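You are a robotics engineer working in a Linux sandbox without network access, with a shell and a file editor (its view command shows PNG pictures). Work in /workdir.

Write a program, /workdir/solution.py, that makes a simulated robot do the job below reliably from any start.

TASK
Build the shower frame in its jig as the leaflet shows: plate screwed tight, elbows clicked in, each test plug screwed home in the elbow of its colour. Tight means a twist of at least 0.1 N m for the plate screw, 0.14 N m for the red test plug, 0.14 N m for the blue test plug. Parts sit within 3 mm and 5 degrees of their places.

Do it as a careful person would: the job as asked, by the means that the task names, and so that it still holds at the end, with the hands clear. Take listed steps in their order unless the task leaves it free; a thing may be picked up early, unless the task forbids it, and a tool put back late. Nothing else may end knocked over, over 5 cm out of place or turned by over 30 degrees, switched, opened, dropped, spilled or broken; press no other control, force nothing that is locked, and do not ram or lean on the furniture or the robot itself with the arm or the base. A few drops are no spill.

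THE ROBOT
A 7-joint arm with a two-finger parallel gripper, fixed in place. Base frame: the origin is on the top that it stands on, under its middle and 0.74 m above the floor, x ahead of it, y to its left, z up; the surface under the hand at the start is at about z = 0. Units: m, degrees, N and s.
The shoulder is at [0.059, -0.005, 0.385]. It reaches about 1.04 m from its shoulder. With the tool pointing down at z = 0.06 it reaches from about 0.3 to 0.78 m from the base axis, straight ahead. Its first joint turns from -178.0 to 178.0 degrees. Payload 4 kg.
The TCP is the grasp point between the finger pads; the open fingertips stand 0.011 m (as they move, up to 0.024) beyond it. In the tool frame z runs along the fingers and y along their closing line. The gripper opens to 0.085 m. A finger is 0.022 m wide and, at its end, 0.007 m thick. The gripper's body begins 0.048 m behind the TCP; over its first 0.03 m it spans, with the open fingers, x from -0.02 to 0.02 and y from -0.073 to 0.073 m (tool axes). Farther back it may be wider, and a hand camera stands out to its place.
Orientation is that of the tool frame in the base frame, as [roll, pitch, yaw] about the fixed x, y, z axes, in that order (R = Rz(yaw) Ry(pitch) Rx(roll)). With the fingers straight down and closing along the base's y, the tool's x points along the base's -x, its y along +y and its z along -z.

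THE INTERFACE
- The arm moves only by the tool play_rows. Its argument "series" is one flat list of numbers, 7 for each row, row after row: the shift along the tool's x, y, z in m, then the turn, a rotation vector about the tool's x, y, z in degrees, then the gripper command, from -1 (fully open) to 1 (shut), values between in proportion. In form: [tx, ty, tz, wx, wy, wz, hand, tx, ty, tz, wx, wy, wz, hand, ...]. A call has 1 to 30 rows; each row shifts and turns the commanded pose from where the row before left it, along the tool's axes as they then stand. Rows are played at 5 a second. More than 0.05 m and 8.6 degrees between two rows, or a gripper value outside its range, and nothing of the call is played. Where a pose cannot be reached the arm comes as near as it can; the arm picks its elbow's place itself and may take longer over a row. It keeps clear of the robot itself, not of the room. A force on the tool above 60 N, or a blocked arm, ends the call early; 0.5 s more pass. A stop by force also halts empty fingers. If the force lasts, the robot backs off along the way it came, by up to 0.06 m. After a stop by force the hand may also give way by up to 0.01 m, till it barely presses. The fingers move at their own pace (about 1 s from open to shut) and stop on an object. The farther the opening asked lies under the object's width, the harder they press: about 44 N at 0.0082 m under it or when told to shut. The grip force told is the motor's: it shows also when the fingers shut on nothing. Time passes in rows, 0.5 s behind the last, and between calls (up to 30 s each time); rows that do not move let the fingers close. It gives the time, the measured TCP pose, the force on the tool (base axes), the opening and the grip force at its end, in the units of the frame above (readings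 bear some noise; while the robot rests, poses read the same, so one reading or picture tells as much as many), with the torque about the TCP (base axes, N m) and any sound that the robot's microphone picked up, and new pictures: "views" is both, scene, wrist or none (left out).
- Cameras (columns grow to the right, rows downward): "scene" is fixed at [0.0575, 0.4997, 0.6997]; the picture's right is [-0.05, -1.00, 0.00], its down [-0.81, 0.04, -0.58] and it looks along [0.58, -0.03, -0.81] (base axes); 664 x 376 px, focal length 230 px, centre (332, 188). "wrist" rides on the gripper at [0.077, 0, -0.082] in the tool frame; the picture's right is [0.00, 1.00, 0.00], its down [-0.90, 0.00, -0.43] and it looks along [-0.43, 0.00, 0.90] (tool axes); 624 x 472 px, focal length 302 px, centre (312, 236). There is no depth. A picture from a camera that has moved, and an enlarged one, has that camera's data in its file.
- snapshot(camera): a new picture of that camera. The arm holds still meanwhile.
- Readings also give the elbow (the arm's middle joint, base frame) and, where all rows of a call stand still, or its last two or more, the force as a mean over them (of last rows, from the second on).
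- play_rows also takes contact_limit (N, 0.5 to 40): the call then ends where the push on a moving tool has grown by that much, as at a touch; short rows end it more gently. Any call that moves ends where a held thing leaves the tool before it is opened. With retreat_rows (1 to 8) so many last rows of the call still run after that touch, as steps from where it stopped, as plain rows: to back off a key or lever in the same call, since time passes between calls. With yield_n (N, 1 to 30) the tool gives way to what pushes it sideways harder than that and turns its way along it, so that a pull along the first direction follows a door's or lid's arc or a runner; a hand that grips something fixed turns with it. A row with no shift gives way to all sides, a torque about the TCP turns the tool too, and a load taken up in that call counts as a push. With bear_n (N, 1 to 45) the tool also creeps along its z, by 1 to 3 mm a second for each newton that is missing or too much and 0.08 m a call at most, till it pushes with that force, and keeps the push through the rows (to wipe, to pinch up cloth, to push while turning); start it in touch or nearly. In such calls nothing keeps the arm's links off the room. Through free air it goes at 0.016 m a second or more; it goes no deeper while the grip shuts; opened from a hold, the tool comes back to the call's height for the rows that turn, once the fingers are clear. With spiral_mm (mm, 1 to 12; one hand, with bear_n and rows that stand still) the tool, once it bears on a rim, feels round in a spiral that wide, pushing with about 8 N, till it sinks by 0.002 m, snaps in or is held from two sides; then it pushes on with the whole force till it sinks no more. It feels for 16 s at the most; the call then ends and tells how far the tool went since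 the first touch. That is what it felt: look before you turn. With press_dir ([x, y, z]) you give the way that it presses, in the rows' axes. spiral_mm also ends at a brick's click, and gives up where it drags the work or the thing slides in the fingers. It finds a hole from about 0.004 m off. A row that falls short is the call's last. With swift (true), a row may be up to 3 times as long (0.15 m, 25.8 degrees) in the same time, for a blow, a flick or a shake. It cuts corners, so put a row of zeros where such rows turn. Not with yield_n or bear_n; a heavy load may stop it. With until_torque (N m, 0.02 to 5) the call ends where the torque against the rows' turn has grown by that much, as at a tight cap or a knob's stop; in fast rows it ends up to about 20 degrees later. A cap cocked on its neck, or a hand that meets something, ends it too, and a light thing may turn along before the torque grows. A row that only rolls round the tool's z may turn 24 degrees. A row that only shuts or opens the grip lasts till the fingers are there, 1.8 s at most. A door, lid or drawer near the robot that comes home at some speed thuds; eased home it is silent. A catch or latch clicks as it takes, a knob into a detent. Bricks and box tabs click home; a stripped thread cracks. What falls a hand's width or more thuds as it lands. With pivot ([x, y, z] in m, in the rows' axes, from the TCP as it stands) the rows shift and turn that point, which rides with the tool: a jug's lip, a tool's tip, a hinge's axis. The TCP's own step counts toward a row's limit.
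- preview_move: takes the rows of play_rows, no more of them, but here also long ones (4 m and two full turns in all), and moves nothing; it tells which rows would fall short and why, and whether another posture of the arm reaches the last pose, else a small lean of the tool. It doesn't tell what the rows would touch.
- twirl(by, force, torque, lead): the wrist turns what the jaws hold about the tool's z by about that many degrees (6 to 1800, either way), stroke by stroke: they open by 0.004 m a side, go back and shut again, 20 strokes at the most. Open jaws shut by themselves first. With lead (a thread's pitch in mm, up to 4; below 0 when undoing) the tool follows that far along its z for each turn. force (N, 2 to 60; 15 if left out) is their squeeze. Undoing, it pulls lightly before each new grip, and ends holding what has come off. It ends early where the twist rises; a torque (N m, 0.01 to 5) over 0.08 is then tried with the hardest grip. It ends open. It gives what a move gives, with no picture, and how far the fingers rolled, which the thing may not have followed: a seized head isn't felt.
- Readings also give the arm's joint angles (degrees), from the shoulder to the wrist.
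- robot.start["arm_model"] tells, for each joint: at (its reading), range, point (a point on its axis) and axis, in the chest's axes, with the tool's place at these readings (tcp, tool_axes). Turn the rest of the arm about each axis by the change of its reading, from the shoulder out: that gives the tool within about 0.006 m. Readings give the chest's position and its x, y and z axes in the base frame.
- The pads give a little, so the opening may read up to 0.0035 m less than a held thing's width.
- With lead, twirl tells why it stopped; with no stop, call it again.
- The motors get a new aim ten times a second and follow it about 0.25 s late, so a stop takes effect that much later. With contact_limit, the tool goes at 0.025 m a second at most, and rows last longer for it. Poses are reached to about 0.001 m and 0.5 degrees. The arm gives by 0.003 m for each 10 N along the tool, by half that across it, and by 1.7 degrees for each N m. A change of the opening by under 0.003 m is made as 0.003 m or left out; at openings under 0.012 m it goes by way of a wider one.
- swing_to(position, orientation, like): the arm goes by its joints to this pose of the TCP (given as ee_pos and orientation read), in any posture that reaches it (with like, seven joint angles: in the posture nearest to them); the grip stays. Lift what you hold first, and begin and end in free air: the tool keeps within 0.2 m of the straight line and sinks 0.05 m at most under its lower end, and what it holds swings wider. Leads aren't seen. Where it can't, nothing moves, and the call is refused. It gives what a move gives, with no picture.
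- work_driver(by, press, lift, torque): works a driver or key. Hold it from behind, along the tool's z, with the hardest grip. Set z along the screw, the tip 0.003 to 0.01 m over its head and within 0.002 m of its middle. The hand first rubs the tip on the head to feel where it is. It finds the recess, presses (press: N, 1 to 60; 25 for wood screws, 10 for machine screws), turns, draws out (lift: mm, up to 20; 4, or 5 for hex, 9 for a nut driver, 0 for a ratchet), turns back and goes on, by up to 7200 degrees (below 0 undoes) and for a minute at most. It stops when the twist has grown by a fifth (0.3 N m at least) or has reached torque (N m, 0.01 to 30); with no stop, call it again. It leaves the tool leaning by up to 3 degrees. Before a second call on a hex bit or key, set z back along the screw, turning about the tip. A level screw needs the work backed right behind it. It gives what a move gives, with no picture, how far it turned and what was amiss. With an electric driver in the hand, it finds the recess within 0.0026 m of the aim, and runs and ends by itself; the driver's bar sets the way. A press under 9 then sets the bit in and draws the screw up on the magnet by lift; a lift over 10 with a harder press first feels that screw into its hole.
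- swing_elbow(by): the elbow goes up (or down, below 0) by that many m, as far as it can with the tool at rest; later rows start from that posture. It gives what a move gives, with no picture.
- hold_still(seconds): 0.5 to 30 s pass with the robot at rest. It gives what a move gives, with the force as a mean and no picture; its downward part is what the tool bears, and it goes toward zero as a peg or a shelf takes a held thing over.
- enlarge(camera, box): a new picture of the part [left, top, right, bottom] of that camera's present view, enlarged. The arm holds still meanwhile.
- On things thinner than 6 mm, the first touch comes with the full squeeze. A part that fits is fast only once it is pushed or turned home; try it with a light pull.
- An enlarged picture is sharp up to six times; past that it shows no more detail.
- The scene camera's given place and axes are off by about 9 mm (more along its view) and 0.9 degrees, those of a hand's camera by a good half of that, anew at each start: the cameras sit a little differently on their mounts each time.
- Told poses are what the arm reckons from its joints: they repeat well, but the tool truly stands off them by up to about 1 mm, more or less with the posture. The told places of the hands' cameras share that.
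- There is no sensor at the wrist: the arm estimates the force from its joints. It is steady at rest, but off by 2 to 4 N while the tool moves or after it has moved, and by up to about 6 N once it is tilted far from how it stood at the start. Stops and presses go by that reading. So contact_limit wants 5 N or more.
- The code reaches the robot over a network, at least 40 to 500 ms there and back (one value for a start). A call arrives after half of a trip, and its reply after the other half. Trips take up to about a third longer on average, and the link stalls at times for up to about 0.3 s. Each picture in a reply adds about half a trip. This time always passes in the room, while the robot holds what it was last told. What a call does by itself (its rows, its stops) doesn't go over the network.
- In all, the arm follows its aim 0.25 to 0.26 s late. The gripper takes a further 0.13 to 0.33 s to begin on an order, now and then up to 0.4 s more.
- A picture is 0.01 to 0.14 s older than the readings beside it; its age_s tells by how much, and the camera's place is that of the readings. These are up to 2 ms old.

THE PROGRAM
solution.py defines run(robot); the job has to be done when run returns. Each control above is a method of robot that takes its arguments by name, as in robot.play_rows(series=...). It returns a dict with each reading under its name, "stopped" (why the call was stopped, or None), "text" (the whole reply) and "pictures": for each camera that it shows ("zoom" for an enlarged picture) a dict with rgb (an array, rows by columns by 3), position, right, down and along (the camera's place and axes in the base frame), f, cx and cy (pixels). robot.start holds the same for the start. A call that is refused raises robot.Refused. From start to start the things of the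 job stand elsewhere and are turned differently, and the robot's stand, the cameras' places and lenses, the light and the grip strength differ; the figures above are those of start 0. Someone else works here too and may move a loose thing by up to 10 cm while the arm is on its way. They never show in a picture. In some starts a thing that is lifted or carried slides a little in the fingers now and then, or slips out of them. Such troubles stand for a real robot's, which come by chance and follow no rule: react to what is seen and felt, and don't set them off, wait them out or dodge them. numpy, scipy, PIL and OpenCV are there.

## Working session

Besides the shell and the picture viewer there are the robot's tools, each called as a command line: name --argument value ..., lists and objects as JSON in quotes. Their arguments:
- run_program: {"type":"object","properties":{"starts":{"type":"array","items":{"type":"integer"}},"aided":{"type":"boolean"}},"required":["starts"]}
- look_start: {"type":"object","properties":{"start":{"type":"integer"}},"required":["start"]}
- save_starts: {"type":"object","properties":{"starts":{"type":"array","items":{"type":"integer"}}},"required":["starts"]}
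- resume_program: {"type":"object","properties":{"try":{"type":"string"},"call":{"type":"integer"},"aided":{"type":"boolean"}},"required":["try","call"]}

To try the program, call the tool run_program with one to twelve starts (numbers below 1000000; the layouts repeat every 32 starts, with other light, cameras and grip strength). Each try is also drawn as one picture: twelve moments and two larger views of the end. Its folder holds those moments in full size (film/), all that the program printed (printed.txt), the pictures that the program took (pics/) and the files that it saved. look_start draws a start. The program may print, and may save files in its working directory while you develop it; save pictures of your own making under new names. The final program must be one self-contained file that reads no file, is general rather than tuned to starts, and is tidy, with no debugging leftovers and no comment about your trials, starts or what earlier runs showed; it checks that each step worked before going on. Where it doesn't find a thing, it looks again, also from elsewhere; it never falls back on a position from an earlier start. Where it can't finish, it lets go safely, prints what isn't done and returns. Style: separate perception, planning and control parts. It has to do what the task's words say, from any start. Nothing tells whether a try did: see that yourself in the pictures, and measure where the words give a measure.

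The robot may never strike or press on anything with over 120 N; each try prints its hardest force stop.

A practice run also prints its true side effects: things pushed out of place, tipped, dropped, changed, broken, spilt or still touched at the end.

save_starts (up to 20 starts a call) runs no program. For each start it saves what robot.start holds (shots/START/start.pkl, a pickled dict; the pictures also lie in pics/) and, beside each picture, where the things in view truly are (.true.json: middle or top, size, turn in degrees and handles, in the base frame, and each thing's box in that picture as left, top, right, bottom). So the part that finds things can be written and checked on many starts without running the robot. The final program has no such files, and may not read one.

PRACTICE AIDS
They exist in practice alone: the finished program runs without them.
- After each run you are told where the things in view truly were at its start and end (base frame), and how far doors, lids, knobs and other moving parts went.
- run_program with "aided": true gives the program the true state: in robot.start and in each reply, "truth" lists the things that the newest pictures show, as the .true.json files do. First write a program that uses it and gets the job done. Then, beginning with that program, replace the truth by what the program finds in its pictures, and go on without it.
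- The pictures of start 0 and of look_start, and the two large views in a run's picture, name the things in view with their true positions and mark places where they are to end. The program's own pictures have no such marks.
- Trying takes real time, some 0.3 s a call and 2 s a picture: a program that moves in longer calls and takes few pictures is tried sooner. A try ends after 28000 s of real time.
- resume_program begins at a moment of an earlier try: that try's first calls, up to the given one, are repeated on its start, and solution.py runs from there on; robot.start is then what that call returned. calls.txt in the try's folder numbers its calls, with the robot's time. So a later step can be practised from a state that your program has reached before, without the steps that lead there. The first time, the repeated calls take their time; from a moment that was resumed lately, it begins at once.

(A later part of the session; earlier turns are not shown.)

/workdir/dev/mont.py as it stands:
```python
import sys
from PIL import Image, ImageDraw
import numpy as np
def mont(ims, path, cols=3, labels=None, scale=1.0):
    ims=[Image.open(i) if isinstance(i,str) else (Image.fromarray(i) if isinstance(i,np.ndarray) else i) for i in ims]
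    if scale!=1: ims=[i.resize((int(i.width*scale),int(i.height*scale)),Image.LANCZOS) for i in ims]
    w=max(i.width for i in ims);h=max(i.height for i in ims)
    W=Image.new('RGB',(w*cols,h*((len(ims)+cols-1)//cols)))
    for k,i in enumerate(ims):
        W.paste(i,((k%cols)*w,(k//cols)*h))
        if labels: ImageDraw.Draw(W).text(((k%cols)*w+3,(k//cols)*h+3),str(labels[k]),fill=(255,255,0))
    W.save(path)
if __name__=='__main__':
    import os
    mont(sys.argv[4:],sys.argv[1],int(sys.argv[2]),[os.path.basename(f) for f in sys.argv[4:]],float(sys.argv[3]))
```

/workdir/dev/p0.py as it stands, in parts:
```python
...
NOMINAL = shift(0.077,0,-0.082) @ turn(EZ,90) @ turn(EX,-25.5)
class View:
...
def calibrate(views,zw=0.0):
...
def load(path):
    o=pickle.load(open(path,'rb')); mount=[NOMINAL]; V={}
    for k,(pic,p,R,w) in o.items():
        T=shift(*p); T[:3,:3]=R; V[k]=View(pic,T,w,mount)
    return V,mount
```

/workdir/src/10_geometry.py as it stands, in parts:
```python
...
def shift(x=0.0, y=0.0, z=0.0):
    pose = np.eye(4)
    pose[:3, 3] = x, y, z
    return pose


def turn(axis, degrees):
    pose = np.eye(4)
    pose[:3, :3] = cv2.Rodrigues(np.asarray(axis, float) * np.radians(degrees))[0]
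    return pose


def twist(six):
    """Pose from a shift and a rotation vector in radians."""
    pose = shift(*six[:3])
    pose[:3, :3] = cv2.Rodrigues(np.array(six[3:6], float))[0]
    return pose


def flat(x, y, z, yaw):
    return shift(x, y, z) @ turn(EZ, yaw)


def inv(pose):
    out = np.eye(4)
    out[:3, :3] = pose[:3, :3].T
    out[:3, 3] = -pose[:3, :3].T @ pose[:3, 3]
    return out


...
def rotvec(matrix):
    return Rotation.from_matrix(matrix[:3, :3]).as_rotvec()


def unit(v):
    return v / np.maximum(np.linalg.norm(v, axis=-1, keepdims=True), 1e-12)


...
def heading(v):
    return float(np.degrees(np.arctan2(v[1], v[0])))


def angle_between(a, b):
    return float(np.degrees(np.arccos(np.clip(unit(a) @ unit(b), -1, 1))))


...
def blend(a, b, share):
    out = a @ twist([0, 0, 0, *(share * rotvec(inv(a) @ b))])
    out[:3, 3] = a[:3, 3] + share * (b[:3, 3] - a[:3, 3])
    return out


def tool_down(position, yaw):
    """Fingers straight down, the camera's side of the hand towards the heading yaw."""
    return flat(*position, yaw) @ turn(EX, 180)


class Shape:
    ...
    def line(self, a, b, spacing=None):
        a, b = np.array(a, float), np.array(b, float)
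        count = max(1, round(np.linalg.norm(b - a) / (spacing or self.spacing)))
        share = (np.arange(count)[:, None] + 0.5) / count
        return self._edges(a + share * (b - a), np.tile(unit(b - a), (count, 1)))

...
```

View /workdir/start0/pics/000_scene.png

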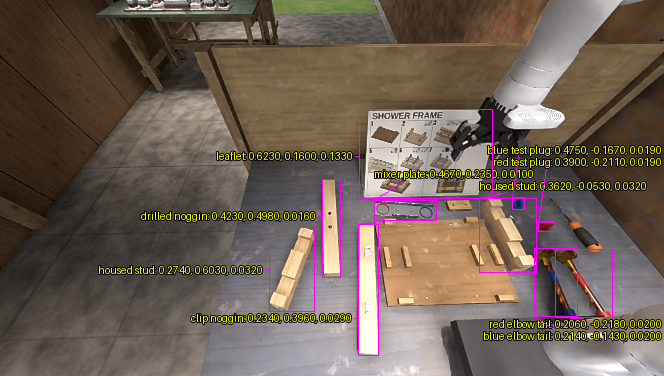

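View /workdir/start0/pics/000_wrist.png

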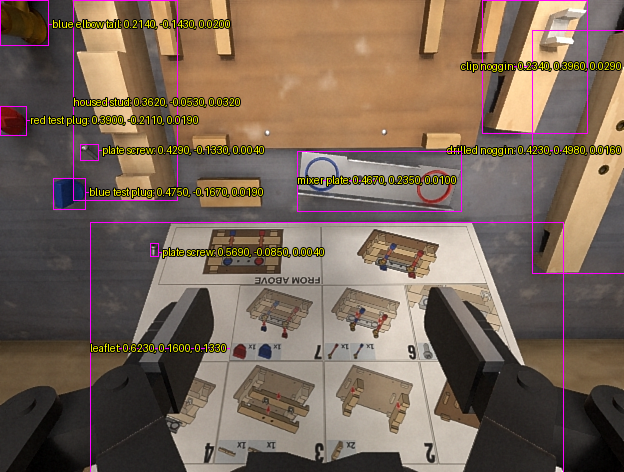

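```bash
cd /workdir && ls shots/0 shots/0/* runs/006_start0 runs/007_start0 && cat shots/0/pics/*scene*.true.json 2>/dev/null | head -c 3500; cat dev/e3.py; cat dev/m3.py
```

```text
shots/0/start.pkl

runs/006_start0:
calls.txt
film
film.png
pics
printed.txt
shots.pkl
solution.py

runs/007_start0:
calls.txt
film
film.png
log.txt
pics
printed.txt
shots.pkl
solution.py

shots/0:
pics
start.pkl

shots/0/pics:
000_scene.json
000_scene.png
000_scene.true.json
000_wrist.json
000_wrist.png
000_wrist.true.json
{"time_s": 0.0, "things": [{"name": "housed stud", "centre": [0.274, 0.603, 0.032], "size": [0.22, 0.038, 0.063], "yaw": -19.0, "tilt": 0, "foot_top_z": [0.0, 0.063], "box": [269, 227, 314, 311]}, {"name": "housed stud", "centre": [0.362, -0.053, 0.032], "size": [0.22, 0.038, 0.063], "yaw": -180.0, "tilt": 0, "foot_top_z": [0.0, 0.063], "box": [479, 198, 536, 272]}, {"name": "drilled noggin", "centre": [0.423, 0.498, 0.016], "size": [0.34, 0.045, 0.032], "yaw": 1.0, "tilt": 0, "foot_top_z": [0.0, 0.032], "box": [322, 179, 340, 277]}, {"name": "clip noggin", "centre": [0.234, 0.396, 0.029], "size": [0.34, 0.045, 0.057], "yaw": 174.0, "tilt": 0, "foot_top_z": [0.0, 0.057], "box": [358, 224, 378, 355]}, {"name": "mixer plate", "centre": [0.467, 0.235, 0.01], "size": [0.208, 0.052, 0.019], "yaw": -97.0, "tilt": 0, "foot_top_z": [0.0, 0.019], "box": [374, 200, 436, 220]}, {"name": "plate screw", "centre": [0.569, -0.085, 0.004], "size": [0.011, 0.011, 0.02], "yaw": -20.0, "tilt": 79, "foot_top_z": [-0.003, 0.012]}, {"name": "red elbow tail", "centre": [0.206, -0.218, 0.02], "size": [0.036, 0.198, 0.04], "yaw": -88.0, "tilt": 0, "foot_top_z": [0.0, 0.04], "box": [555, 249, 612, 317]}, {"name": "red test plug", "centre": [0.39, -0.211, 0.019], "size": [0.034, 0.032, 0.037], "yaw":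 -92.0, "tilt": 0, "foot_top_z": [0.0, 0.037], "box": [538, 222, 555, 231]}, {"name": "plate screw", "centre": [0.429, -0.133, 0.004], "size": [0.011, 0.011, 0.02], "yaw": -22.0, "tilt": 79, "foot_top_z": [-0.004, 0.013]}, {"name": "blue elbow tail", "centre": [0.214, -0.143, 0.02], "size": [0.036, 0.198, 0.04], "yaw": -99.0, "tilt": 0, "foot_top_z": [0.0, 0.04], "box": [534, 248, 577, 316]}, {"name": "blue test plug", "centre": [0.475, -0.167, 0.019], "size": [0.034, 0.032, 0.037], "yaw": -16.0, "tilt": 0, "foot_top_z": [0.0, 0.037], "box": [512, 197, 524, 209]}, {"name": "leaflet", "centre": [0.623, 0.16, 0.133], "size": [0.42, 0.193, 0.265], "yaw": -90.0, "tilt": 0, "foot_top_z": [0.0, 0.265], "box": [359, 109, 492, 198]}]}def run(robot):
    a = Arm(robot); kin = Kin(robot.start)
    out = []
    def snap():
        d = a.snap(); out.append((d['pictures']['wrist'], a.p.copy(), a.R.copy(), a.last['joint angles']))
    a.go([a.p[0],a.p[1],0.38])
    for side,azs,pitch in ((90,(60,30,0,-30,-60),0),(-90,(-60,-30,0,30,60),-20),(180,(50,15,-20),0),(180,(0,40),-20)):
        for k,az in enumerate(azs):
            p = np.array([0.06,0,0.38]) + Rz(az) @ [0.40,0,0]
            R = down(az+side, pitch)
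            if k==0: swing(a,kin,p,R)
            else: a.go(p,R)
            d=a.play([[0]*6+[-1]]*2); print('   settle', d['ee_pos'], d['orientation'])
            snap()
    d=swing(a,kin,[0.35,0.16,0.2],down(180)); print(d['text'])
    for i in range(3):
        d=a.play([[0]*6+[-1]]); print(d['ee_pos'], d['orientation'], d['force'], d['time_s'])
    for i in range(5):
        d=a.play([[0.0003,0,0,0,0,0,-1]]); print('x+.3',d['ee_pos'], d['orientation'], d['force'], d['time_s'])
    for i in range(5):
        d=a.play([[0,0,0.0003,0,0,0,-1]]); print('z+.3',d['ee_pos'], d['orientation'], d['force'], d['time_s'])
    for i in range(3):
        d=a.play([[0,0,0.01,0,0,0,-1]]*2); print('z+20',d['ee_pos'], d['orientation'], d['force'], d['time_s'])
        d=a.play([[0]*6+[-1]]*3); print('   ',d['ee_pos'], d['orientation'], d['force'], d['time_s'])
    print(d['text'])
    fing=[]
    for w in (0.085,0.06,0.04,0.02,0.011,0.0):
        a.grip(w); fing.append((a.last['gripper_width'],a.snap()['pictures']['wrist']))
    d=robot.preview_move(series=[0.2,0,0,0,0,0,-1,-0.2,0,0,0,0,0,-1,-0.2,0,0,0,0,0,-1]); print(d)
    pickle.dump((out,fing), open('shots.pkl','wb'))
from m1 import *
mount[0]=shift(-0.28e-3,-0.25e-3,0.37e-3)@NOMINAL@twist(np.r_[np.array([-1.464,1.527,-2.754])*MM,np.radians([-0.234,-0.407,0.24])])
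def G(name,f,pose,views,over={},**k):
    x0={n:p.default for n,p in inspect.signature(f).parameters.items()}; x0.update(over); print(name)
    p,x=fit_params(f,pose,x0,views,**k); R[name]=(f(**x),p); return p,x
G('jig',jig,flat(.297,.165,0,-0.4),sel('jig','plate','block','clip1'),dict(X=127,Y=182,T=15,bw=15,bh=33,ch=5,cz=8,ew=15,dx=110,dr=3.5),reaches=(2,1.5,1,0.8,0.5),free=(0,1,5))
G('block',block,flat(.479,.04,0,90),sel('block','jigR3'),dict(L=40,W=16,H=15,hx=22),reaches=(3,2,1.5,0.8,0.5),free=(0,1,5))
G('stud',stud,flat(.274,.603,0,-19),sel('stud'),dict(n=23,ch=2,cz=3),fixed=('H',),reaches=(1.5,0.8,0.5,0.3))
G('drilled',nog,flat(.423,.498,0,1),sel('drilled','insert','clip0'),dict(n=19.5),fixed=('H',),reaches=(1.5,0.8,0.5,0.3))
G('insert',lambda ix=25,r1=6,r2=3.3:Shape(1).circle((ix,0,32),r1).circle((-ix,0,32),r1).circle((ix,0,32),r2).circle((-ix,0,32),r2),flat(.423,.498,0,1),sel('insert'),reaches=(1.5,0.8,0.5,0.3))
G('clip',clipn,flat(.234,.396,0,174),sel('clipc1'),dict(n=19.5),fixed=('H','L','W','c','n','D','cx'),free=(0,1,2),reaches=(1.5,0.8,0.5,0.3))
G('plate',plate,flat(.467,.235,0,-97),sel('plate'),dict(T=3,sl=45,r1=19,r2=22),free=(0,1,5),reaches=(1.5,0.8,0.5,0.3))
G('elbow',elbow,flat(.206,-.218,0,2)@shift(.081)@turn(EZ,180),sel('elbow'),dict(pz=14,ir=11,nr=9,fh=4),free=(0,1,5),reaches=(1.5,0.8,0.5,0.3))
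def screw(hr=5.5,hh=4.3,sr=2.9,L=16,ch=1.0,tr=4.5):
    return Shape(0.5).rod((0,0),hr,2,0,hh-ch).circle((0,0,hh),tr).rod((0,0),sr,2,-L,0,(0,))
for yaw in (-22,68,158,-112): pass
v=V['screw0']; 
ks=['jigR3','jigL1','block1']
mont([overlay(V[k],R.values()) for k in ks]+[V['screw0'].rgb,V['plug0'].rgb,overlay(V['stud2'],R.values())],'/tmp/a.png',3,None,0.9)
o,f=pickle.load(open('../runs/006_start0/shots.pkl','rb')); S=[]
for pic,p,R_,q in o:
    T=shift(*p); T[:3,:3]=R_; S.append(View(pic,T,0.085,mount))
pickle.dump(mount[0],open('mount0.pkl','wb'))
ims=[]
gx,gy=np.meshgrid(np.arange(0.95,-0.35,-0.002),np.arange(0.95,-0.75,-0.002),indexing='ij')
st=[]
for v in S:
    uv,z=v.project(np.c_[gx.ravel(),gy.ravel(),0*gx.ravel()]); uv=uv.reshape(gx.shape+(2,)).astype(np.float32)
    im=cv2.remap(v.rgb,uv[...,0],uv[...,1],1).astype(float); bad=(z.reshape(gx.shape)<0.1)|(uv[...,0]<0)|(uv[...,0]>623)|(uv[...,1]<0)|(uv[...,1]>440)|((uv[...,1]>280)&(abs(uv[...,0]-318)>95)); im[bad]=np.nan; st.append(im)
im=np.nan_to_num(np.nanmedian(st,0)).astype(np.uint8).copy()
for x in np.arange(-0.3,0.95,0.1):
    for y in np.arange(-0.7,0.95,0.1): cv2.circle(im,(int(round((0.95-y)/0.002)),int(round((0.95-x)/0.002))),3 if abs(x)+abs(y)<0.01 else 1,(255,0,255),-1)
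mont([im],'/tmp/b.png',1)
```

```bash
cd /workdir && cat > dev/st.py <<'E'
import json,pickle,numpy as np
np.set_printoptions(suppress=True,linewidth=200,precision=2)
s=pickle.load(open('shots/0/start.pkl','rb')); m=s['arm_model']
for k in m: print(k,np.array(m[k]).round(4).tolist())
A={}
for n in range(32):
    s=pickle.load(open(f'shots/{n}/start.pkl','rb'))
    T=[]
    for c in ('scene','wrist'):
        for t in json.load(open(f'shots/{n}/pics/000_{c}.true.json'))['things']:
            if not any(t['name']==u['name'] and t['centre']==u['centre'] for u in T): T.append(t)
    lf=[t for t in T if t['name']=='leaflet'][0]; yaw=lf['yaw']+90
    az=[np.degrees(np.arctan2(t['centre'][1],t['centre'][0]-0.06)) for t in T]
    print(n,'ee',np.array(s['ee_pos']),s['orientation'][2],'lf',lf['centre'][:2],yaw,'az',round(min(az)),round(max(az)),'cam',s['pictures']['scene']['position'].round(2),len(T))
    for t in T: A.setdefault(t['name'],[]).append(round((t['yaw']-yaw+180)%360-180))
for k in A: print(k,sorted(A[k]))
E
python dev/st.py
```

```text
at [-10.06, 25.72, -45.0, 101.21, 20.42, 61.54, 137.96]
range [[-175.0, 175.0], [-126.0, 126.0], [-175.0, 175.0], [2.0, 145.0], [-175.0, 175.0], [-117.0, 117.0], [-175.0, 175.0]]
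point [[0.06, 0.0, -0.1283], [0.0591, -0.0053, 0.0], [0.1478, -0.0275, 0.1896], [0.2345, -0.0383, 0.3811], [0.3675, 0.0895, 0.2838], [0.4366, 0.1519, 0.2333], [0.4366, 0.1521, 0.0659]]
axis [[0.0, 0.0, 1.0], [0.1748, 0.9846, 0.0], [-0.4273, 0.0758, -0.9009], [-0.5036, 0.8076, 0.3069], [-0.6535, -0.5884, 0.4761], [-0.6692, 0.7431, 0.0], [-0.0004, -0.0003, 1.0]]Traceback (most recent call last):
  File "/workdir/dev/st.py", line 4, in <module>
    for k in m: print(k,np.array(m[k]).round(4).tolist())
                        ~~~~~~~~~~~~~~~~~~~~^^^
numpy._core._exceptions._UFuncOutputCastingError: Cannot cast ufunc 'multiply' output from dtype('float64') to dtype('bool') with casting rule 'same_kind'
```

```bash
cd /workdir && sed -i 's/np.array(m\[k\]).round(4).tolist()/m[k] if k not in ("at","point","axis") else ""/' dev/st.py && python dev/st.py
```

```text
at 
range [[-175.0, 175.0], [-126.0, 126.0], [-175.0, 175.0], [2.0, 145.0], [-175.0, 175.0], [-117.0, 117.0], [-175.0, 175.0]]
point 
axis 
slides [False, False, False, False, False, False, False]
tcp [0.4366, 0.1522, -0.0762]
tool_axes [[-1.0, 0.0006, -0.0004], [0.0006, 1.0, 0.0003], [0.0004, 0.0003, -1.0]]
0 ee [0.44 0.15 0.31] -180.0 lf [0.623, 0.16] 0.0 az -56 70 cam [0.06 0.5  0.7 ] 12
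1 ee [ 0.47 -0.16  0.34] -180.0 lf [0.634, 0.165] 0.0 az -64 67 cam [0.22 0.5  0.7 ] 13
2 ee [ 0.56 -0.02  0.31] -180.0 lf [0.615, 0.283] 45.0 az -28 87 cam [0.05 0.49 0.7 ] 13Traceback (most recent call last):
  File "/workdir/dev/st.py", line 12, in <module>
    lf=[t for t in T if t['name']=='leaflet'][0]; yaw=lf['yaw']+90
       ~~~~~~~~~~~~~~~~~~~~~~~~~~~~~~~~~~~~~~^^^
IndexError: list index out of range
```

```bash
cd /workdir && sed -i "s/lf=\[t for t in T if t\['name'\]=='leaflet'\]\[0\]/lf=([t for t in T if t['name']=='leaflet']+[dict(yaw=-90,centre=[9,9])])[0]/" dev/st.py && python dev/st.py | tail -42
```

```text
1 ee [ 0.47 -0.16  0.34] -180.0 lf [0.634, 0.165] 0.0 az -64 67 cam [0.22 0.5  0.7 ] 13
2 ee [ 0.56 -0.02  0.31] -180.0 lf [0.615, 0.283] 45.0 az -28 87 cam [0.05 0.49 0.7 ] 13
3 ee [ 0.52 -0.14  0.28] 180.0 lf [9, 9] 0 az -49 74 cam [0.39 0.5  0.7 ] 11
4 ee [0.27 0.47 0.28] -180.0 lf [9, 9] 0 az -49 64 cam [0.39 0.65 0.7 ] 10
5 ee [0.45 0.3  0.28] 179.9 lf [0.623, 0.241] -1.0 az -51 73 cam [0.06 0.5  0.7 ] 11
6 ee [0.52 0.16 0.32] -180.0 lf [0.63, 0.309] 1.0 az -28 73 cam [0.22 0.5  0.7 ] 12
7 ee [0.47 0.26 0.36] 179.9 lf [0.634, 0.165] 0.0 az -53 67 cam [0.23 0.5  0.7 ] 11
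8 ee [0.43 0.15 0.32] -179.9 lf [0.634, 0.165] 0.0 az -64 74 cam [0.05 0.64 0.7 ] 12
9 ee [ 0.54 -0.02  0.27] 180.0 lf [0.621, 0.277] 2.0 az -42 72 cam [0.22 0.64 0.7 ] 13
10 ee [0.32 0.39 0.25] 179.9 lf [0.616, 0.195] -1.0 az -56 87 cam [0.4  0.5  0.54] 10
11 ee [0.41 0.34 0.25] 180.0 lf [0.637, 0.224] 0.0 az -49 64 cam [0.06 0.5  0.54] 10
12 ee [0.48 0.15 0.34] -180.0 lf [0.634, 0.065] 0.0 az -57 68 cam [ 0.22 -0.49  0.7 ] 11
13 ee [0.45 0.1  0.36] 180.0 lf [0.634, 0.165] 0.0 az -52 71 cam [0.4  0.64 0.7 ] 12
14 ee [ 0.56 -0.14  0.29] 180.0 lf [0.625, 0.103] 0.0 az -54 66 cam [0.23 0.5  0.7 ] 13
15 ee [ 0.49 -0.23  0.3 ] -180.0 lf [0.624, 0.077] -2.0 az -61 74 cam [0.22 0.64 0.7 ] 12
16 ee [0.2  0.5  0.26] 180.0 lf [9, 9] 0 az -32 72 cam [0.4  0.65 0.7 ] 10
17 ee [0.42 0.4  0.25] 180.0 lf [0.634, 0.165] 0.0 az -47 64 cam [0.06 0.5  0.7 ] 10
18 ee [0.51 0.09 0.34] 180.0 lf [0.634, 0.215] 0.0 az -32 83 cam [0.05 0.65 0.54] 12
19 ee [ 0.54 -0.01  0.28] 179.9 lf [0.634, 0.065] 0.0 az -65 64 cam [ 0.39 -0.49  0.7 ] 12
20 ee [ 0.52 -0.14  0.31] 180.0 lf [0.625, 0.215] 3.0 az -48 70 cam [0.22 0.5  0.7 ] 12
21 ee [ 0.5  -0.2   0.28] 180.0 lf [0.561, -0.264] -45.0 az -104 31 cam [ 0.22 -0.5   0.7 ] 10
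22 ee [ 0.54 -0.03  0.35] 179.8 lf [0.634, 0.065] 0.0 az -51 69 cam [ 0.4  -0.49  0.54] 12
23 ee [0.4  0.37 0.31] -180.0 lf [0.634, 0.115] 0.0 az -65 66 cam [0.06 0.5  0.7 ] 10
24 ee [ 0.52 -0.16  0.32] -180.0 lf [0.635, -0.005] 0.0 az -67 81 cam [0.4  0.49 0.7 ] 12
25 ee [0.34 0.33 0.28] -180.0 lf [0.634, 0.215] 0.0 az -34 76 cam [0.05 0.5  0.7 ] 11
26 ee [0.54 0.08 0.26] 180.0 lf [0.634, -0.035] 0.0 az -68 65 cam [ 0.22 -0.49  0.7 ] 12
27 ee [ 0.54 -0.09  0.34] 179.8 lf [0.631, 0.21] 0.0 az -35 79 cam [0.06 0.5  0.7 ] 12
28 ee [ 0.53 -0.11  0.35] -180.0 lf [0.634, 0.115] 0.0 az -61 67 cam [0.4  0.64 0.7 ] 12
29 ee [0.5  0.14 0.29] -180.0 lf [0.634, 0.115] 0.0 az -50 66 cam [0.05 0.5  0.7 ] 12
30 ee [0.54 0.04 0.35] -180.0 lf [0.568, -0.252] -45.0 az -101 36 cam [ 0.22 -0.64  0.7 ] 10
31 ee [0.57 0.16 0.26] -180.0 lf [0.634, 0.165] 0.0 az -37 68 cam [0.06 0.5  0.54] 11
housed stud [-180, -172, -171, -166, -158, -135, -123, -114, -110, -109, -88, -53, -37, -19, -11, -10, -9, -9, -8, -8, -7, -6, -6, -2, -2, -1, -1, -1, 0, 1, 2, 2, 3, 3, 3, 3, 4, 6, 6, 7, 7, 8, 8, 8, 9, 9, 10, 12, 12, 21, 28, 39, 41, 41, 63, 72, 94, 139, 142, 154, 164, 166, 168, 179]
drilled noggin [-173, -7, -7, -7, -6, -5, -4, -3, -3, -3, -2, -1, -1, 0, 0, 0, 0, 1, 1, 1, 1, 1, 1, 1, 2, 3, 5, 9, 11, 15, 177, 178]
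clip noggin [-180, -178, -178, -174, -172, -9, -7, -5, -5, -5, -5, -4, -4, -4, -4, -3, -3, -2, -1, -1, 0, 0, 0, 1, 3, 3, 3, 4, 7, 8, 11, 174]
mixer plate [-98, -97, -97, -97, -96, -95, -95, -93, -93, -92, -91, -90, -90, -89, -89, -89, -89, -89, -88, -88, -88, -87, -86, -86, -86, -85, -85, -84, -84, -84, -83, -80]
plate screw [-178, -152, -152, -147, -138, -117, -117, -116, -108, -82, -74, -53, -46, -46, -45, -45, -45, -42, -42, -41, -22, -20, -13, -11, -8, -1, 3, 12, 17, 17, 21, 28, 47, 70, 70, 72, 81, 83, 101, 105, 110, 123, 159, 176]
red elbow tail [-180, -104, -99, -96, -96, -96, -95, -95, -93, -93, -93, -93, -92, -91, -91, -91, -91, -90, -90, -89, -89, -88, -88, -88, -86, -82, -82, -3, 85, 92, 96, 178]
red test plug [-168, -160, -159, -157, -152, -130, -127, -119, -116, -96, -92, -61, -55, -36, -16, 5, 33, 53, 71, 81, 85, 108, 113, 116, 119, 136, 145, 150, 158, 162, 168, 176]
blue elbow tail [-118, -108, -102, -102, -99, -99, -96, -93, -92, -91, -90, -90, -90, -90, -90, -90, -90, -90, -90, -90, -89, -88, -87, -87, -87, -84, -83, -83, -82, -69, -66, 80]
blue test plug [-166, -148, -132, -131, -109, -101, -69, -53, -51, -16, -16, -8, 8, 16, 30, 44, 48, 51, 62, 71, 73, 80, 81, 92, 93, 99, 107, 112, 125, 169, 170, 174]
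leaflet [-90, -90, -90, -90, -90, -90, -90, -90, -90, -90, -90, -90, -90, -90, -90, -90, -90, -90, -90, -90, -90, -90, -90, -90, -90, -90, -90, -90, -90]
orange screwdriver [-19, -9, -6, -4, 14]
```

```bash
cd /workdir/dev && cat > t1.py <<'E'
from p0 import *
for run in ('006_start0','006_start2'):
    o,f=pickle.load(open(f'../runs/{run}/shots.pkl','rb'))
    print({k:v for k,v in o[0][0].items() if k!='rgb'})
    Ts=[];Cs=[]
    for pic,p,R,q in o:
        T=shift(*p); T[:3,:3]=R; C=shift(*pic['position']); C[:3,:3]=Rotation.from_matrix(np.c_[pic['right'],pic['down'],pic['along']]).as_matrix()
        D=inv(T)@C; print(D[:3,3]*1000,np.degrees(rotvec(inv(NOMINAL)@D)),q)
        Ts.append(T);Cs.append(C)
    Dm=Rotation.from_matrix([(inv(T)@C)[:3,:3] for T,C in zip(Ts,Cs)]).mean().as_matrix()
    for mode in range(3):
        S=[]
        for (pic,p,R,q),T,C in zip(o,Ts,Cs):
            T=T.copy()
            if mode>=1: T[:3,:3]=C[:3,:3]@Dm.T
            if mode==2: T[:3,3]=C[:3,3]-T[:3,:3]@NOMINAL[:3,3]
            S.append(View(pic,T,0.085,[NOMINAL]))
        calibrate(S)
E
python t1.py; cat ../runs/006_start0/printed.txt | tail -42 | cut -c1-220
```

```text
{'position': array([0.328, 0.308, 0.462]), 'right': array([-0.499, -0.866,  0.002]), 'down': array([-0.782,  0.452,  0.429]), 'along': array([-0.373,  0.212, -0.903]), 'f': 301.7, 'cx': 312.0, 'cy': 236.0, 'age_s': 0.026}
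[ 77.81   -0.792 -81.968] [ 0.006 -0.046 -0.059] [58.8, 14.3, -1.4, 94.9, 0.5, 71.0, -90.3]
[ 76.761  -0.967 -81.87 ] [ 0.038 -0.052  0.013] [38.8, 14.2, 11.6, 95.1, -3.2, 71.0, -86.5]
[ 76.5    -0.884 -81.397] [0.024 0.012 0.034] [21.3, 14.5, 27.7, 96.1, -7.0, 71.0, -82.1]
[ 76.074  -0.975 -81.737] [-0.038  0.041 -0.01 ] [0.3, 16.1, 39.9, 96.1, -10.8, 72.0, -78.1]
[ 76.109  -0.262 -81.966] [0.039 0.029 0.023] [-21.8, 17.7, 51.5, 96.6, -14.6, 72.7, -73.7]
[ 78.189   0.264 -81.386] [ 0.029 -0.007  0.035] [-74.9, 16.8, 0.2, 95.0, -20.2, 74.5, 111.6]
[ 77.66    0.608 -81.408] [ 0.011 -0.026 -0.063] [-54.3, 17.4, -12.4, 94.6, -16.3, 73.3, 107.4]
[ 77.286   1.297 -81.37 ] [ 0.042 -0.024  0.023] [-33.4, 18.6, -24.8, 94.5, -12.6, 72.2, 104.1]
[ 76.464   0.961 -81.809] [ 0.087 -0.028 -0.025] [-11.3, 21.0, -36.2, 93.8, -8.2, 71.8, 99.3]
[ 76.406   0.714 -81.88 ] [ 0.018  0.001 -0.043] [12.1, 23.0, -46.7, 94.2, -3.5, 70.5, 94.6]
[ 77.603   0.548 -81.837] [ 0.084 -0.028 -0.005] [47.3, 14.3, -3.1, 94.8, 0.7, 70.9, -0.4]
[ 77.834   0.039 -81.701] [-0.007 -0.013 -0.023] [26.4, 14.0, 15.1, 95.5, -4.0, 71.0, 4.5]
[ 77.558  -0.653 -81.298] [ 0.012 -0.034 -0.052] [2.9, 14.5, 29.4, 96.1, -7.3, 71.1, 8.1]
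[ 77.688  -0.258 -81.525] [-0.001  0.001 -0.008] [3.8, 1.3, 4.1, 113.9, -0.1, 44.9, 0.1]
[ 77.936   0.595 -81.158] [ 0.017 -0.003 -0.04 ] [23.8, 1.8, -16.8, 113.8, 1.1, 44.4, -0.9]
cal 2926 [-1.567  1.255 -2.598] [-0.261 -0.4    0.228] 0.4712658735764321 z -0.026402467180108857
cal 2926 [-1.525  1.203 -2.29 ] [-0.265 -0.409  0.233] 0.4247467466472427 z -0.12949932805489395
cal 2927 [-1.746  1.377 -2.895] [-0.253 -0.388  0.233] 0.4576866676389152 z -0.06700076894972096
{'position': array([0.327, 0.31 , 0.462]), 'right': array([-0.499, -0.867, -0.003]), 'down': array([-0.784,  0.45 ,  0.427]), 'along': array([-0.369,  0.216, -0.904]), 'f': 301.7, 'cx': 312.0, 'cy': 236.0, 'age_s': 0.041}
[ 75.884  -1.146 -81.734] [ 0.006 -0.14   0.068] [59.2, 14.1, -0.8, 95.1, 0.4, 70.7, -90.0]
[ 75.372  -1.176 -81.91 ] [-0.014 -0.106 -0.003] [39.4, 14.2, 12.2, 95.4, -3.1, 71.1, -86.5]
[ 74.732   0.051 -81.924] [-0.063 -0.075  0.165] [19.1, 14.4, 25.1, 95.9, -6.8, 71.1, -82.7]
[ 75.512   0.931 -81.903] [-0.107 -0.044  0.075] [0.5, 16.0, 39.8, 95.8, -10.4, 72.2, -78.6]
[ 76.024   1.864 -81.833] [-0.076 -0.003  0.1  ] [-22.1, 17.9, 51.2, 96.4, -15.0, 72.8, -73.4]
[ 77.62   -1.561 -81.826] [ 0.122 -0.107  0.039] [-74.0, 16.9, 1.5, 95.0, -20.6, 74.8, 111.9]
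[ 78.326  -0.833 -81.128] [ 0.136 -0.029  0.089] [-53.3, 17.2, -11.3, 95.0, -16.6, 73.2, 108.1]
[ 78.488   0.021 -81.321] [0.145 0.033 0.112] [-32.9, 18.6, -23.6, 94.4, -13.3, 72.5, 104.7]
[ 78.204   0.807 -81.507] [0.084 0.017 0.082] [-11.7, 21.0, -37.2, 94.0, -7.5, 71.3, 98.7]
[ 78.035   1.529 -81.468] [0.092 0.05  0.041] [11.7, 23.5, -47.4, 93.6, -3.3, 71.2, 94.1]
[ 78.202  -1.032 -81.597] [ 0.094 -0.14   0.073] [48.6, 14.2, -1.3, 95.0, 0.1, 70.9, 0.0]
[ 77.293  -1.867 -81.665] [ 0.016 -0.085  0.039] [25.3, 14.1, 13.4, 95.3, -3.4, 71.0, 3.9]
[ 75.887  -0.442 -81.635] [-0.036 -0.164  0.061] [3.4, 14.8, 30.3, 95.9, -8.0, 71.3, 8.5]
[ 76.697  -1.447 -81.826] [ 0.029 -0.1    0.103] [4.0, 1.2, 4.5, 114.3, -0.4, 44.5, 0.9]
[ 78.055  -1.249 -81.605] [ 0.125 -0.026  0.099] [24.0, 2.1, -16.4, 113.3, 1.1, 44.8, -1.2]
cal 2948 [-2.087 -1.127 16.259] [ 0.307 -0.558 -0.079] 0.5904670792696556 z -0.7170187314204934
cal 2954 [-1.979 -0.922 15.332] [ 0.337 -0.586 -0.077] 0.5661511860264291 z -0.12295741721926601
cal 2956 [-1.667 -0.832 14.466] [ 0.348 -0.635 -0.039] 0.5473136671076135 z 0.5221081418118056
elbow: [0.2049, 0.0709, 0.774]
chest position: [0.0, -0.0, 0.3848]
chest axes: [[1.0, 0.0, 0.0], [0.0, 1.0, 0.0], [0.0, 0.0, 1.0]]
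[0.3502, 0.1599, 0.2] [-179.9, 0.0, 0.1] [1.2, -0.4, -1.5] 81.0
[0.3502, 0.1599, 0.2] [-179.9, 0.0, 0.1] [1.3, -0.4, -1.5] 81.7
[0.3501, 0.1599, 0.2] [-179.9, 0.0, 0.1] [1.3, -0.4, -1.4] 82.5
x+.3 [0.3501, 0.1599, 0.2] [-179.9, 0.0, 0.1] [1.3, -0.4, -1.4] 83.3
x+.3 [0.3502, 0.1599, 0.2] [-179.9, 0.0, 0.1] [1.3, -0.3, -1.4] 84.0
x+.3 [0.3501, 0.1599, 0.2] [-179.9, 0.0, 0.1] [1.3, -0.4, -1.4] 84.8
x+.3 [0.3514, 0.1601, 0.1999] [-179.9, 0.0, 0.1] [1.2, -1.5, -1.6] 85.6
x+.3 [0.3513, 0.1601, 0.1998] [-179.9, 0.0, 0.1] [1.2, -1.5, -1.7] 86.3
z+.3 [0.3514, 0.1602, 0.1999] [-179.9, 0.0, 0.1] [1.2, -1.4, -1.7] 87.1
z+.3 [0.3514, 0.1602, 0.1999] [-179.9, 0.0, 0.1] [1.2, -1.5, -1.7] 87.8
z+.3 [0.3514, 0.1599, 0.1986] [-179.9, 0.0, 0.1] [1.3, -1.3, -1.0] 88.6
z+.3 [0.3515, 0.16, 0.1988] [-179.9, 0.0, 0.1] [1.3, -1.4, -0.9] 89.4
z+.3 [0.3515, 0.16, 0.1987] [-179.9, 0.0, 0.1] [1.3, -1.3, -1.0] 90.1
z+20 [0.3514, 0.1602, 0.1782] [-180.0, 0.1, 0.1] [0.2, -1.6, -0.4] 91.1
    [0.3514, 0.1602, 0.1786] [-179.9, 0.0, 0.1] [0.2, -1.6, -0.4] 92.2
z+20 [0.3511, 0.1597, 0.1582] [-180.0, 0.1, 0.1] [0.2, -0.4, 0.1] 93.2
    [0.3513, 0.1598, 0.1586] [-179.9, 0.0, 0.1] [0.3, -0.3, 0.1] 94.4
z+20 [0.3516, 0.1597, 0.1387] [-180.0, 0.1, 0.1] [0.4, 0.2, -0.5] 95.3
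    [0.3516, 0.1598, 0.1387] [-179.9, 0.0, 0.1] [0.2, 0.1, -0.5] 96.5
time_s: 96.5
ee_pos: [0.3516, 0.1598, 0.1387]
orientation: [-179.9, 0.0, 0.1]
force: [0.2, 0.1, -0.5]
mean force: [0.29, 0.17, -0.55]
torque: [-0.03, -0.01, 0.19]
gripper_width: 0.0851
gripper_force: 0.1
joint angles: [28.0, 31.8, -0.5, 127.5, 0.6, 20.6, -28.9]
elbow: [0.2581, 0.0991, 0.742]
joints allow a turn about the tool's z of: [220.0, -280.0]
chest position: [0.0, -0.0, 0.3848]
chest axes: [[1.0, 0.0, 0.0], [0.0, 1.0, 0.0], [0.0, 0.0, 1.0]]
grip 0.085 0.0851 0.1
grip 0.06 0.0604 0.1
grip 0.04 0.0405 0.1
grip 0.02 0.0203 0.0
grip 0.011 0.0112 0.1
grip 0.0 0.0 32.9
{'stopped': None, 'text': 'would fall short: row 3 (row 3: joint 4 at its end (1 is at the shoulder); short by 0.079 m and 0.0 degrees; no clear posture reaches the last pose from here; it does with the tool turned by [-
```

```bash
cd /workdir && ls runs/008_start0/film runs/008_start0/pics && python - <<'E'
import sys; sys.path.insert(0,'dev')
from mont import mont
import pickle
o=pickle.load(open('runs/008_start0/shots.pkl','rb'))
mont([o[k][0]['rgb'] for k in ('base0','base1','base2')],'/tmp/a.png',3,None,0.7)
E
```

```text
runs/008_start0/film:
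00_0s.png
01_10s.png
02_10s.png
03_15s.png
04_21s.png
05_21s.png
06_27s.png
07_27s.png
08_33s.png
09_39s.png
10_39s.png
11_41s.png

runs/008_start0/pics:
000_scene.json
000_scene.png
000_wrist.json
000_wrist.png
006_zoom.json
006_zoom.png
010_zoom.json
010_zoom.png
013_zoom.json
013_zoom.png
022_wrist.json
022_wrist.png
026_wrist.json
026_wrist.png
031_wrist.json
031_wrist.png
```

View /tmp/a.png

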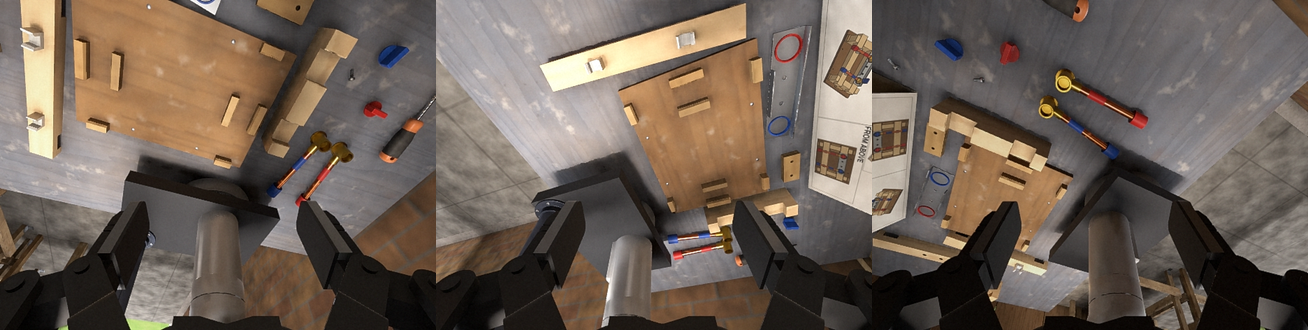

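View /workdir/runs/008_start0/film.png

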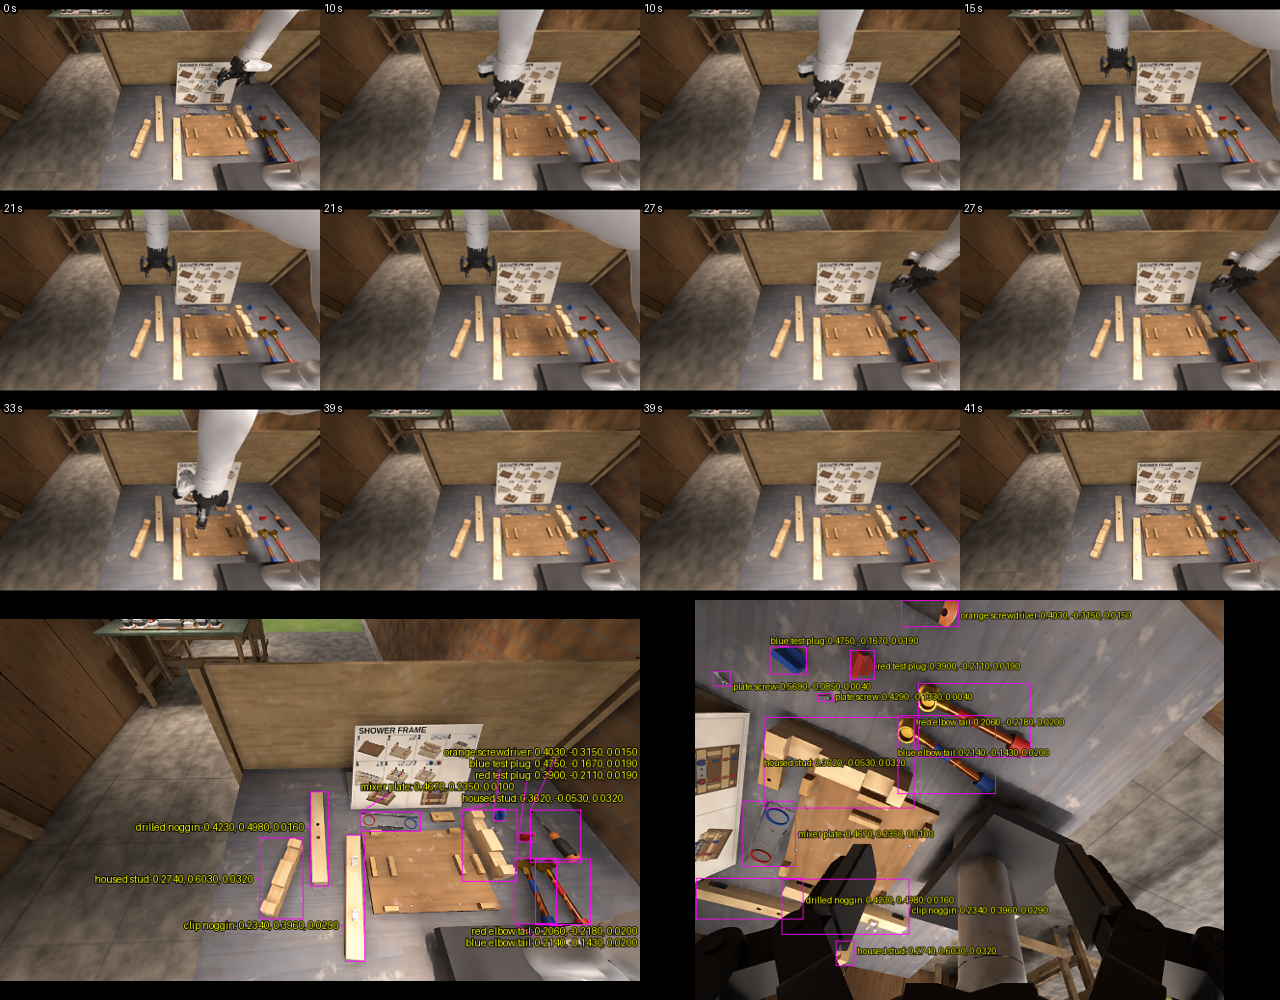

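```bash
cd /workdir && cat > src/50_control.py <<'E'


# =============================================================================
# Control: the arm, the fingers and the hand's camera
# =============================================================================

class Arm:
    """Turns poses into rows and keeps the newest readings."""

    def __init__(self, robot):
        self.robot = robot
        self.order = -1.0
        self._note(robot.start)
        self.aim = self.pose

    def follow(self, poses, rest=0, **options):
        """Plays a row for each pose and then still rows. Tells whether the arm got through."""
        poses = list(poses)
        poses += (poses[-1:] or [self.aim]) * rest
        for first in range(0, len(poses), 30):
            series = []
            for pose in poses[first:first + 30]:
                step, self.aim = inv(self.aim) @ pose, pose
                series += [*step[:3, 3].round(7), *np.degrees(rotvec(step)).round(5), self.order]
            self._note(self.robot.play_rows(series=[float(v) for v in series], **options))
            distance, angle = gap(self.aim, self.pose)
            if self.stopped or distance > 8 * MM or angle > 3:
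                self.aim = self.pose
                return False
        return True

    def move(self, goal, step=0.04, rest=0, **options):
        """Goes to a pose in a straight line."""
        return self.follow(paced([self.aim, goal], step), rest, **options)

    def grip(self, opening):
        self.order = float(np.clip(1 - 2 * opening / FULL_OPENING, -1, 1))
        self.follow([], rest=1)

    def call(self, control, **arguments):
        """Uses a control that moves the arm by itself and returns its reply's text."""
        self._note(getattr(self.robot, control)(**arguments))
        self.aim = self.pose
        return self.reply["text"]

    def picture(self, box=None):
        if box is None:
            return self.robot.snapshot(camera="wrist")["pictures"]["wrist"]
        return self.robot.enlarge(camera="wrist", box=box)["pictures"]["zoom"]

    def _note(self, reply):
        self.reply = reply
        self.pose = shift(*reply["ee_pos"])
        self.pose[:3, :3] = Rotation.from_euler("xyz", reply["orientation"], degrees=True).as_matrix()
        self.opening = reply["gripper_width"]
        self.force = np.array(reply.get("mean force", reply["force"]))
        self.stopped = reply.get("stopped")
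E
cat > src/40_planning.py <<'E'


# =============================================================================
# Planning: what the arm can reach, what the hand would hit, and ways between poses
# =============================================================================

FULL_OPENING = 0.085


def paced(poses, step):
    """Rows along a chain of poses that start and end gently, at most step metres each."""
    costs = [1e-9]
    for a, b in zip(poses, poses[1:]):
        distance, angle = gap(a, b)
        rolled = angle_between(a[:3, 2], b[:3, 2]) < 0.05 and distance < 0.01 * MM
        costs.append(max(distance / step, angle / (16 if rolled else min(8, 300 * step)), 1e-9))
    marks = np.cumsum(costs)
    count = int(np.ceil(marks[-1] + 2))
    speed = np.minimum(1, np.minimum(np.arange(count) + 1, count - np.arange(count)) / 3)
    rows = []
    for mark in np.cumsum(speed) / speed.sum() * marks[-1]:
        i = int(np.clip(np.searchsorted(marks, mark), 1, len(poses) - 1))
        rows.append(blend(poses[i - 1], poses[i], np.clip(1 - (marks[i] - mark) / costs[i], 0, 1)))
    return rows


class Reach:
    """The arm with its elbow up, as two links between the shoulder and the wrist."""

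    def __init__(self, start):
        model = start["arm_model"]
        points = np.array(model["point"]) + start["chest position"]
        self.shoulder = np.r_[points[0, :2], points[1, 2]]
        self.upper = np.linalg.norm(points[3] - points[1])
        self.fore = np.linalg.norm(points[5] - points[3])
        self.hand = np.linalg.norm(np.array(model["tcp"]) - model["point"][5])

    def to_polar(self, pose):
        """Radius, azimuth, height, roll and the two parts of the lean, as the first joint sees them."""
        offset = pose[:3, 3] - self.shoulder
        azimuth = heading(offset)
        local = turn(EZ, -azimuth) @ pose
        lean = unit(np.cross(-EZ, local[:3, 2])) * np.radians(angle_between(-EZ, local[:3, 2]))
        roll = heading((twist([0, 0, 0, *-lean]) @ local)[:3, 0])
        return np.array([np.hypot(*offset[:2]), azimuth, pose[2, 3], roll, *np.degrees(lean[:2])])

    def from_polar(self, polar):
        radius, azimuth, height, roll, *lean = polar
        return (flat(*self.shoulder[:2], height, azimuth) @ twist([radius, 0, 0, *np.radians(lean), 0])
                @ tool_down((0, 0, 0), roll))

    def arc(self, a, b):
        """Poses from a to b round the first joint, so that the wrist never winds past its end."""
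        ends = self.to_polar(a), self.to_polar(b)
        change = np.abs(ends[1] - ends[0])
        count = int(max(gap(a, b)[0] / 0.02, change[[1, 4, 5]].max() / 3, change[3] / 6)) + 2
        return [self.from_polar(polar) for polar in np.linspace(*ends, count)]
E
cat > dev/build.py <<'E'
"""python dev/build.py [extra.py ...]: src/*.py (+ extras) -> solution.py"""
import glob,sys
text=''.join(open(f).read() for f in sorted(glob.glob('/workdir/src/*.py')))
for f in sys.argv[1:]: text+='\n\n'+open(f).read()
open('/workdir/solution.py','w').write(text)
E
cat > dev/e6.py <<'E'
import pickle
EE={(0.56,-0.02,0.31):45,(0.5,-0.2,0.28):-45,(0.54,0.04,0.35):-45}
def run(robot):
    a=Arm(robot); reach=Reach(robot.start); out=[]
    hd=0
    for k,v in EE.items():
        if np.linalg.norm(np.array(k)-robot.start['ee_pos'])<0.012: hd=v
    up=a.pose.copy(); up[2,3]=0.38
    a.move(up)
    plan=[(az,90) for az in np.arange(55,hd-71,-35)]+[(az,-90) for az in np.arange(hd-75,min(hd+75,80)+1,35)]
    for az,roll in plan:
        goal=reach.from_polar([0.37,az,0.38,roll,0,-8])
        ok=a.follow(paced(reach.arc(a.aim,goal),0.045),rest=2)
        out.append((a.picture(),a.pose,a.opening))
        print(az,roll,ok,a.reply['joint angles'],a.reply['elbow'],a.reply['time_s'],file=open('log.txt','a'))
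    pickle.dump(out,open('survey.pkl','wb'))
E
python dev/build.py dev/e6.py && python -c "import solution"
```

```text
(no output)
```

run_program --starts '[32,34,36,53]'

```text
start 32: the program ran to its end; ended at 38 s after 19 calls; force stops 0; side effects: none; picture: runs/009_start32/film.png
truly, at the start (base frame, m): housed stud middle [0.274, 0.603, 0.032], turned -19.0 degrees; housed stud middle [0.362, -0.053, 0.032], turned -180.0 degrees; drilled noggin middle [0.423, 0.498, 0.016], turned 1.0 degrees; clip noggin middle [0.234, 0.396, 0.029], turned 174.0 degrees; mixer plate middle [0.467, 0.236, 0.01], turned -97.0 degrees; red elbow tail middle [0.206, -0.218, 0.02], turned -88.0 degrees; red test plug middle [0.39, -0.211, 0.019], turned -92.0 degrees; blue elbow tail middle [0.214, -0.143, 0.02], turned -99.0 degrees; blue test plug middle [0.475, -0.167, 0.019], turned -16.0 degrees
truly, at the end (base frame, m): housed stud middle [0.274, 0.603, 0.032], turned -19.0 degrees; housed stud middle [0.362, -0.053, 0.032], turned -180.0 degrees; drilled noggin middle [0.423, 0.498, 0.016], turned 1.0 degrees; clip noggin middle [0.234, 0.396, 0.029], turned 174.0 degrees; mixer plate middle [0.467, 0.236, 0.01], turned -97.0 degrees; red elbow tail middle [0.206, -0.218, 0.02], turned -88.0 degrees; red test plug middle [0.39, -0.211, 0.019], turned -92.0 degrees; blue elbow tail middle [0.214, -0.143, 0.02], turned -99.0 degrees; blue test plug middle [0.475, -0.167, 0.019], turned -16.0 degrees

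start 34: the program ran to its end; ended at 37 s after 19 calls; force stops 0; side effects: none; picture: runs/009_start34/film.png
truly, at the start (base frame, m): housed stud middle [0.078, 0.391, 0.032], turned -147.0 degrees; housed stud middle [0.47, -0.155, 0.032], turned 39.0 degrees; drilled noggin middle [0.224, 0.38, 0.016], turned 40.0 degrees; clip noggin middle [0.239, 0.267, 0.029], turned -133.0 degrees; mixer plate middle [0.454, 0.213, 0.01], turned -52.0 degrees; red elbow tail middle [0.582, -0.28, 0.02], turned -48.0 degrees; red test plug middle [0.732, -0.085, 0.019], turned -139.0 degrees; plate screw middle [0.654, -0.07, 0.004], turned 126.0 degrees; blue elbow tail middle [0.555, -0.196, 0.02], turned -57.0 degrees; blue test plug middle [0.816, -0.068, 0.019], turned 157.0 degrees; leaflet middle [0.615, 0.283, 0.133], turned -45.0 degrees
truly, at the end (base frame, m): housed stud middle [0.078, 0.391, 0.032], turned -147.0 degrees; housed stud middle [0.47, -0.155, 0.032], turned 39.0 degrees; drilled noggin middle [0.224, 0.38, 0.016], turned 40.0 degrees; clip noggin middle [0.239, 0.267, 0.029], turned -133.0 degrees; mixer plate middle [0.454, 0.213, 0.01], turned -52.0 degrees; red elbow tail middle [0.582, -0.28, 0.02], turned -48.0 degrees; red test plug middle [0.732, -0.085, 0.019], turned -139.0 degrees; blue elbow tail middle [0.555, -0.196, 0.02], turned -57.0 degrees; blue test plug middle [0.816, -0.068, 0.019], turned 157.0 degrees

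start 36: the program ran to its end; ended at 30 s after 19 calls; force stops 0; side effects: none; picture: runs/009_start36/film.png
truly, at the start (base frame, m): housed stud middle [0.399, 0.658, 0.032], turned -158.0 degrees; housed stud middle [0.351, -0.085, 0.032], turned 1.0 degrees; drilled noggin middle [0.326, 0.534, 0.016], turned -7.0 degrees; clip noggin middle [0.272, 0.404, 0.029], turned -9.0 degrees; mixer plate middle [0.466, 0.215, 0.01], turned -88.0 degrees; plate screw middle [0.513, 0.081, 0.004], turned -117.0 degrees; red elbow tail middle [0.237, -0.203, 0.02], turned -91.0 degrees; red test plug middle [0.47, -0.175, 0.019], turned 33.0 degrees; blue elbow tail middle [0.269, -0.145, 0.02], turned -90.0 degrees; blue test plug middle [0.554, -0.167, 0.019], turned -8.0 degrees; leaflet middle [0.634, 0.165, 0.133], turned -90.0 degrees
truly, at the end (base frame, m): housed stud middle [0.399, 0.658, 0.032], turned -158.0 degrees; housed stud middle [0.351, -0.085, 0.032], turned 1.0 degrees; drilled noggin middle [0.326, 0.534, 0.016], turned -7.0 degrees; clip noggin middle [0.272, 0.404, 0.029], turned -9.0 degrees; mixer plate middle [0.466, 0.215, 0.01], turned -88.0 degrees; red elbow tail middle [0.237, -0.203, 0.02], turned -91.0 degrees; blue elbow tail middle [0.269, -0.145, 0.02], turned -90.0 degrees

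start 53: the program ran to its end; ended at 41 s after 20 calls; force stops 0; side effects: none; picture: runs/009_start53/film.png
truly, at the start (base frame, m): housed stud middle [0.594, 0.326, 0.032], turned -17.0 degrees; housed stud middle [0.216, -0.261, 0.032], turned -39.0 degrees; drilled noggin middle [0.58, 0.184, 0.016], turned -45.0 degrees; clip noggin middle [0.458, 0.197, 0.029], turned -42.0 degrees; mixer plate middle [0.497, -0.087, 0.01], turned -129.0 degrees; plate screw middle [0.325, -0.474, 0.004], turned -2.0 degrees; red elbow tail middle [-0.001, -0.243, 0.02], turned -135.0 degrees; red test plug middle [0.186, -0.36, 0.019], turned 105.0 degrees; plate screw middle [0.171, -0.418, 0.004], turned -175.0 degrees; blue elbow tail middle [0.083, -0.247, 0.02], turned -133.0 degrees; blue test plug middle [0.298, -0.253, 0.019], turned -37.0 degrees; leaflet middle [0.561, -0.264, 0.133], turned -135.0 degrees
truly, at the end (base frame, m): housed stud middle [0.594, 0.326, 0.032], turned -17.0 degrees; housed stud middle [0.216, -0.261, 0.032], turned -39.0 degrees; drilled noggin middle [0.58, 0.184, 0.016], turned -45.0 degrees; clip noggin middle [0.458, 0.197, 0.029], turned -42.0 degrees; mixer plate middle [0.497, -0.087, 0.01], turned -129.0 degrees; plate screw middle [0.325, -0.474, 0.004], turned -2.0 degrees; red elbow tail middle [-0.001, -0.243, 0.02], turned -135.0 degrees; red test plug middle [0.186, -0.36, 0.019], turned 105.0 degrees; plate screw middle [0.171, -0.418, 0.004], turned -175.0 degrees; blue elbow tail middle [0.083, -0.247, 0.02], turned -133.0 degrees; blue test plug middle [0.298, -0.253, 0.019], turned -37.0 degrees
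```

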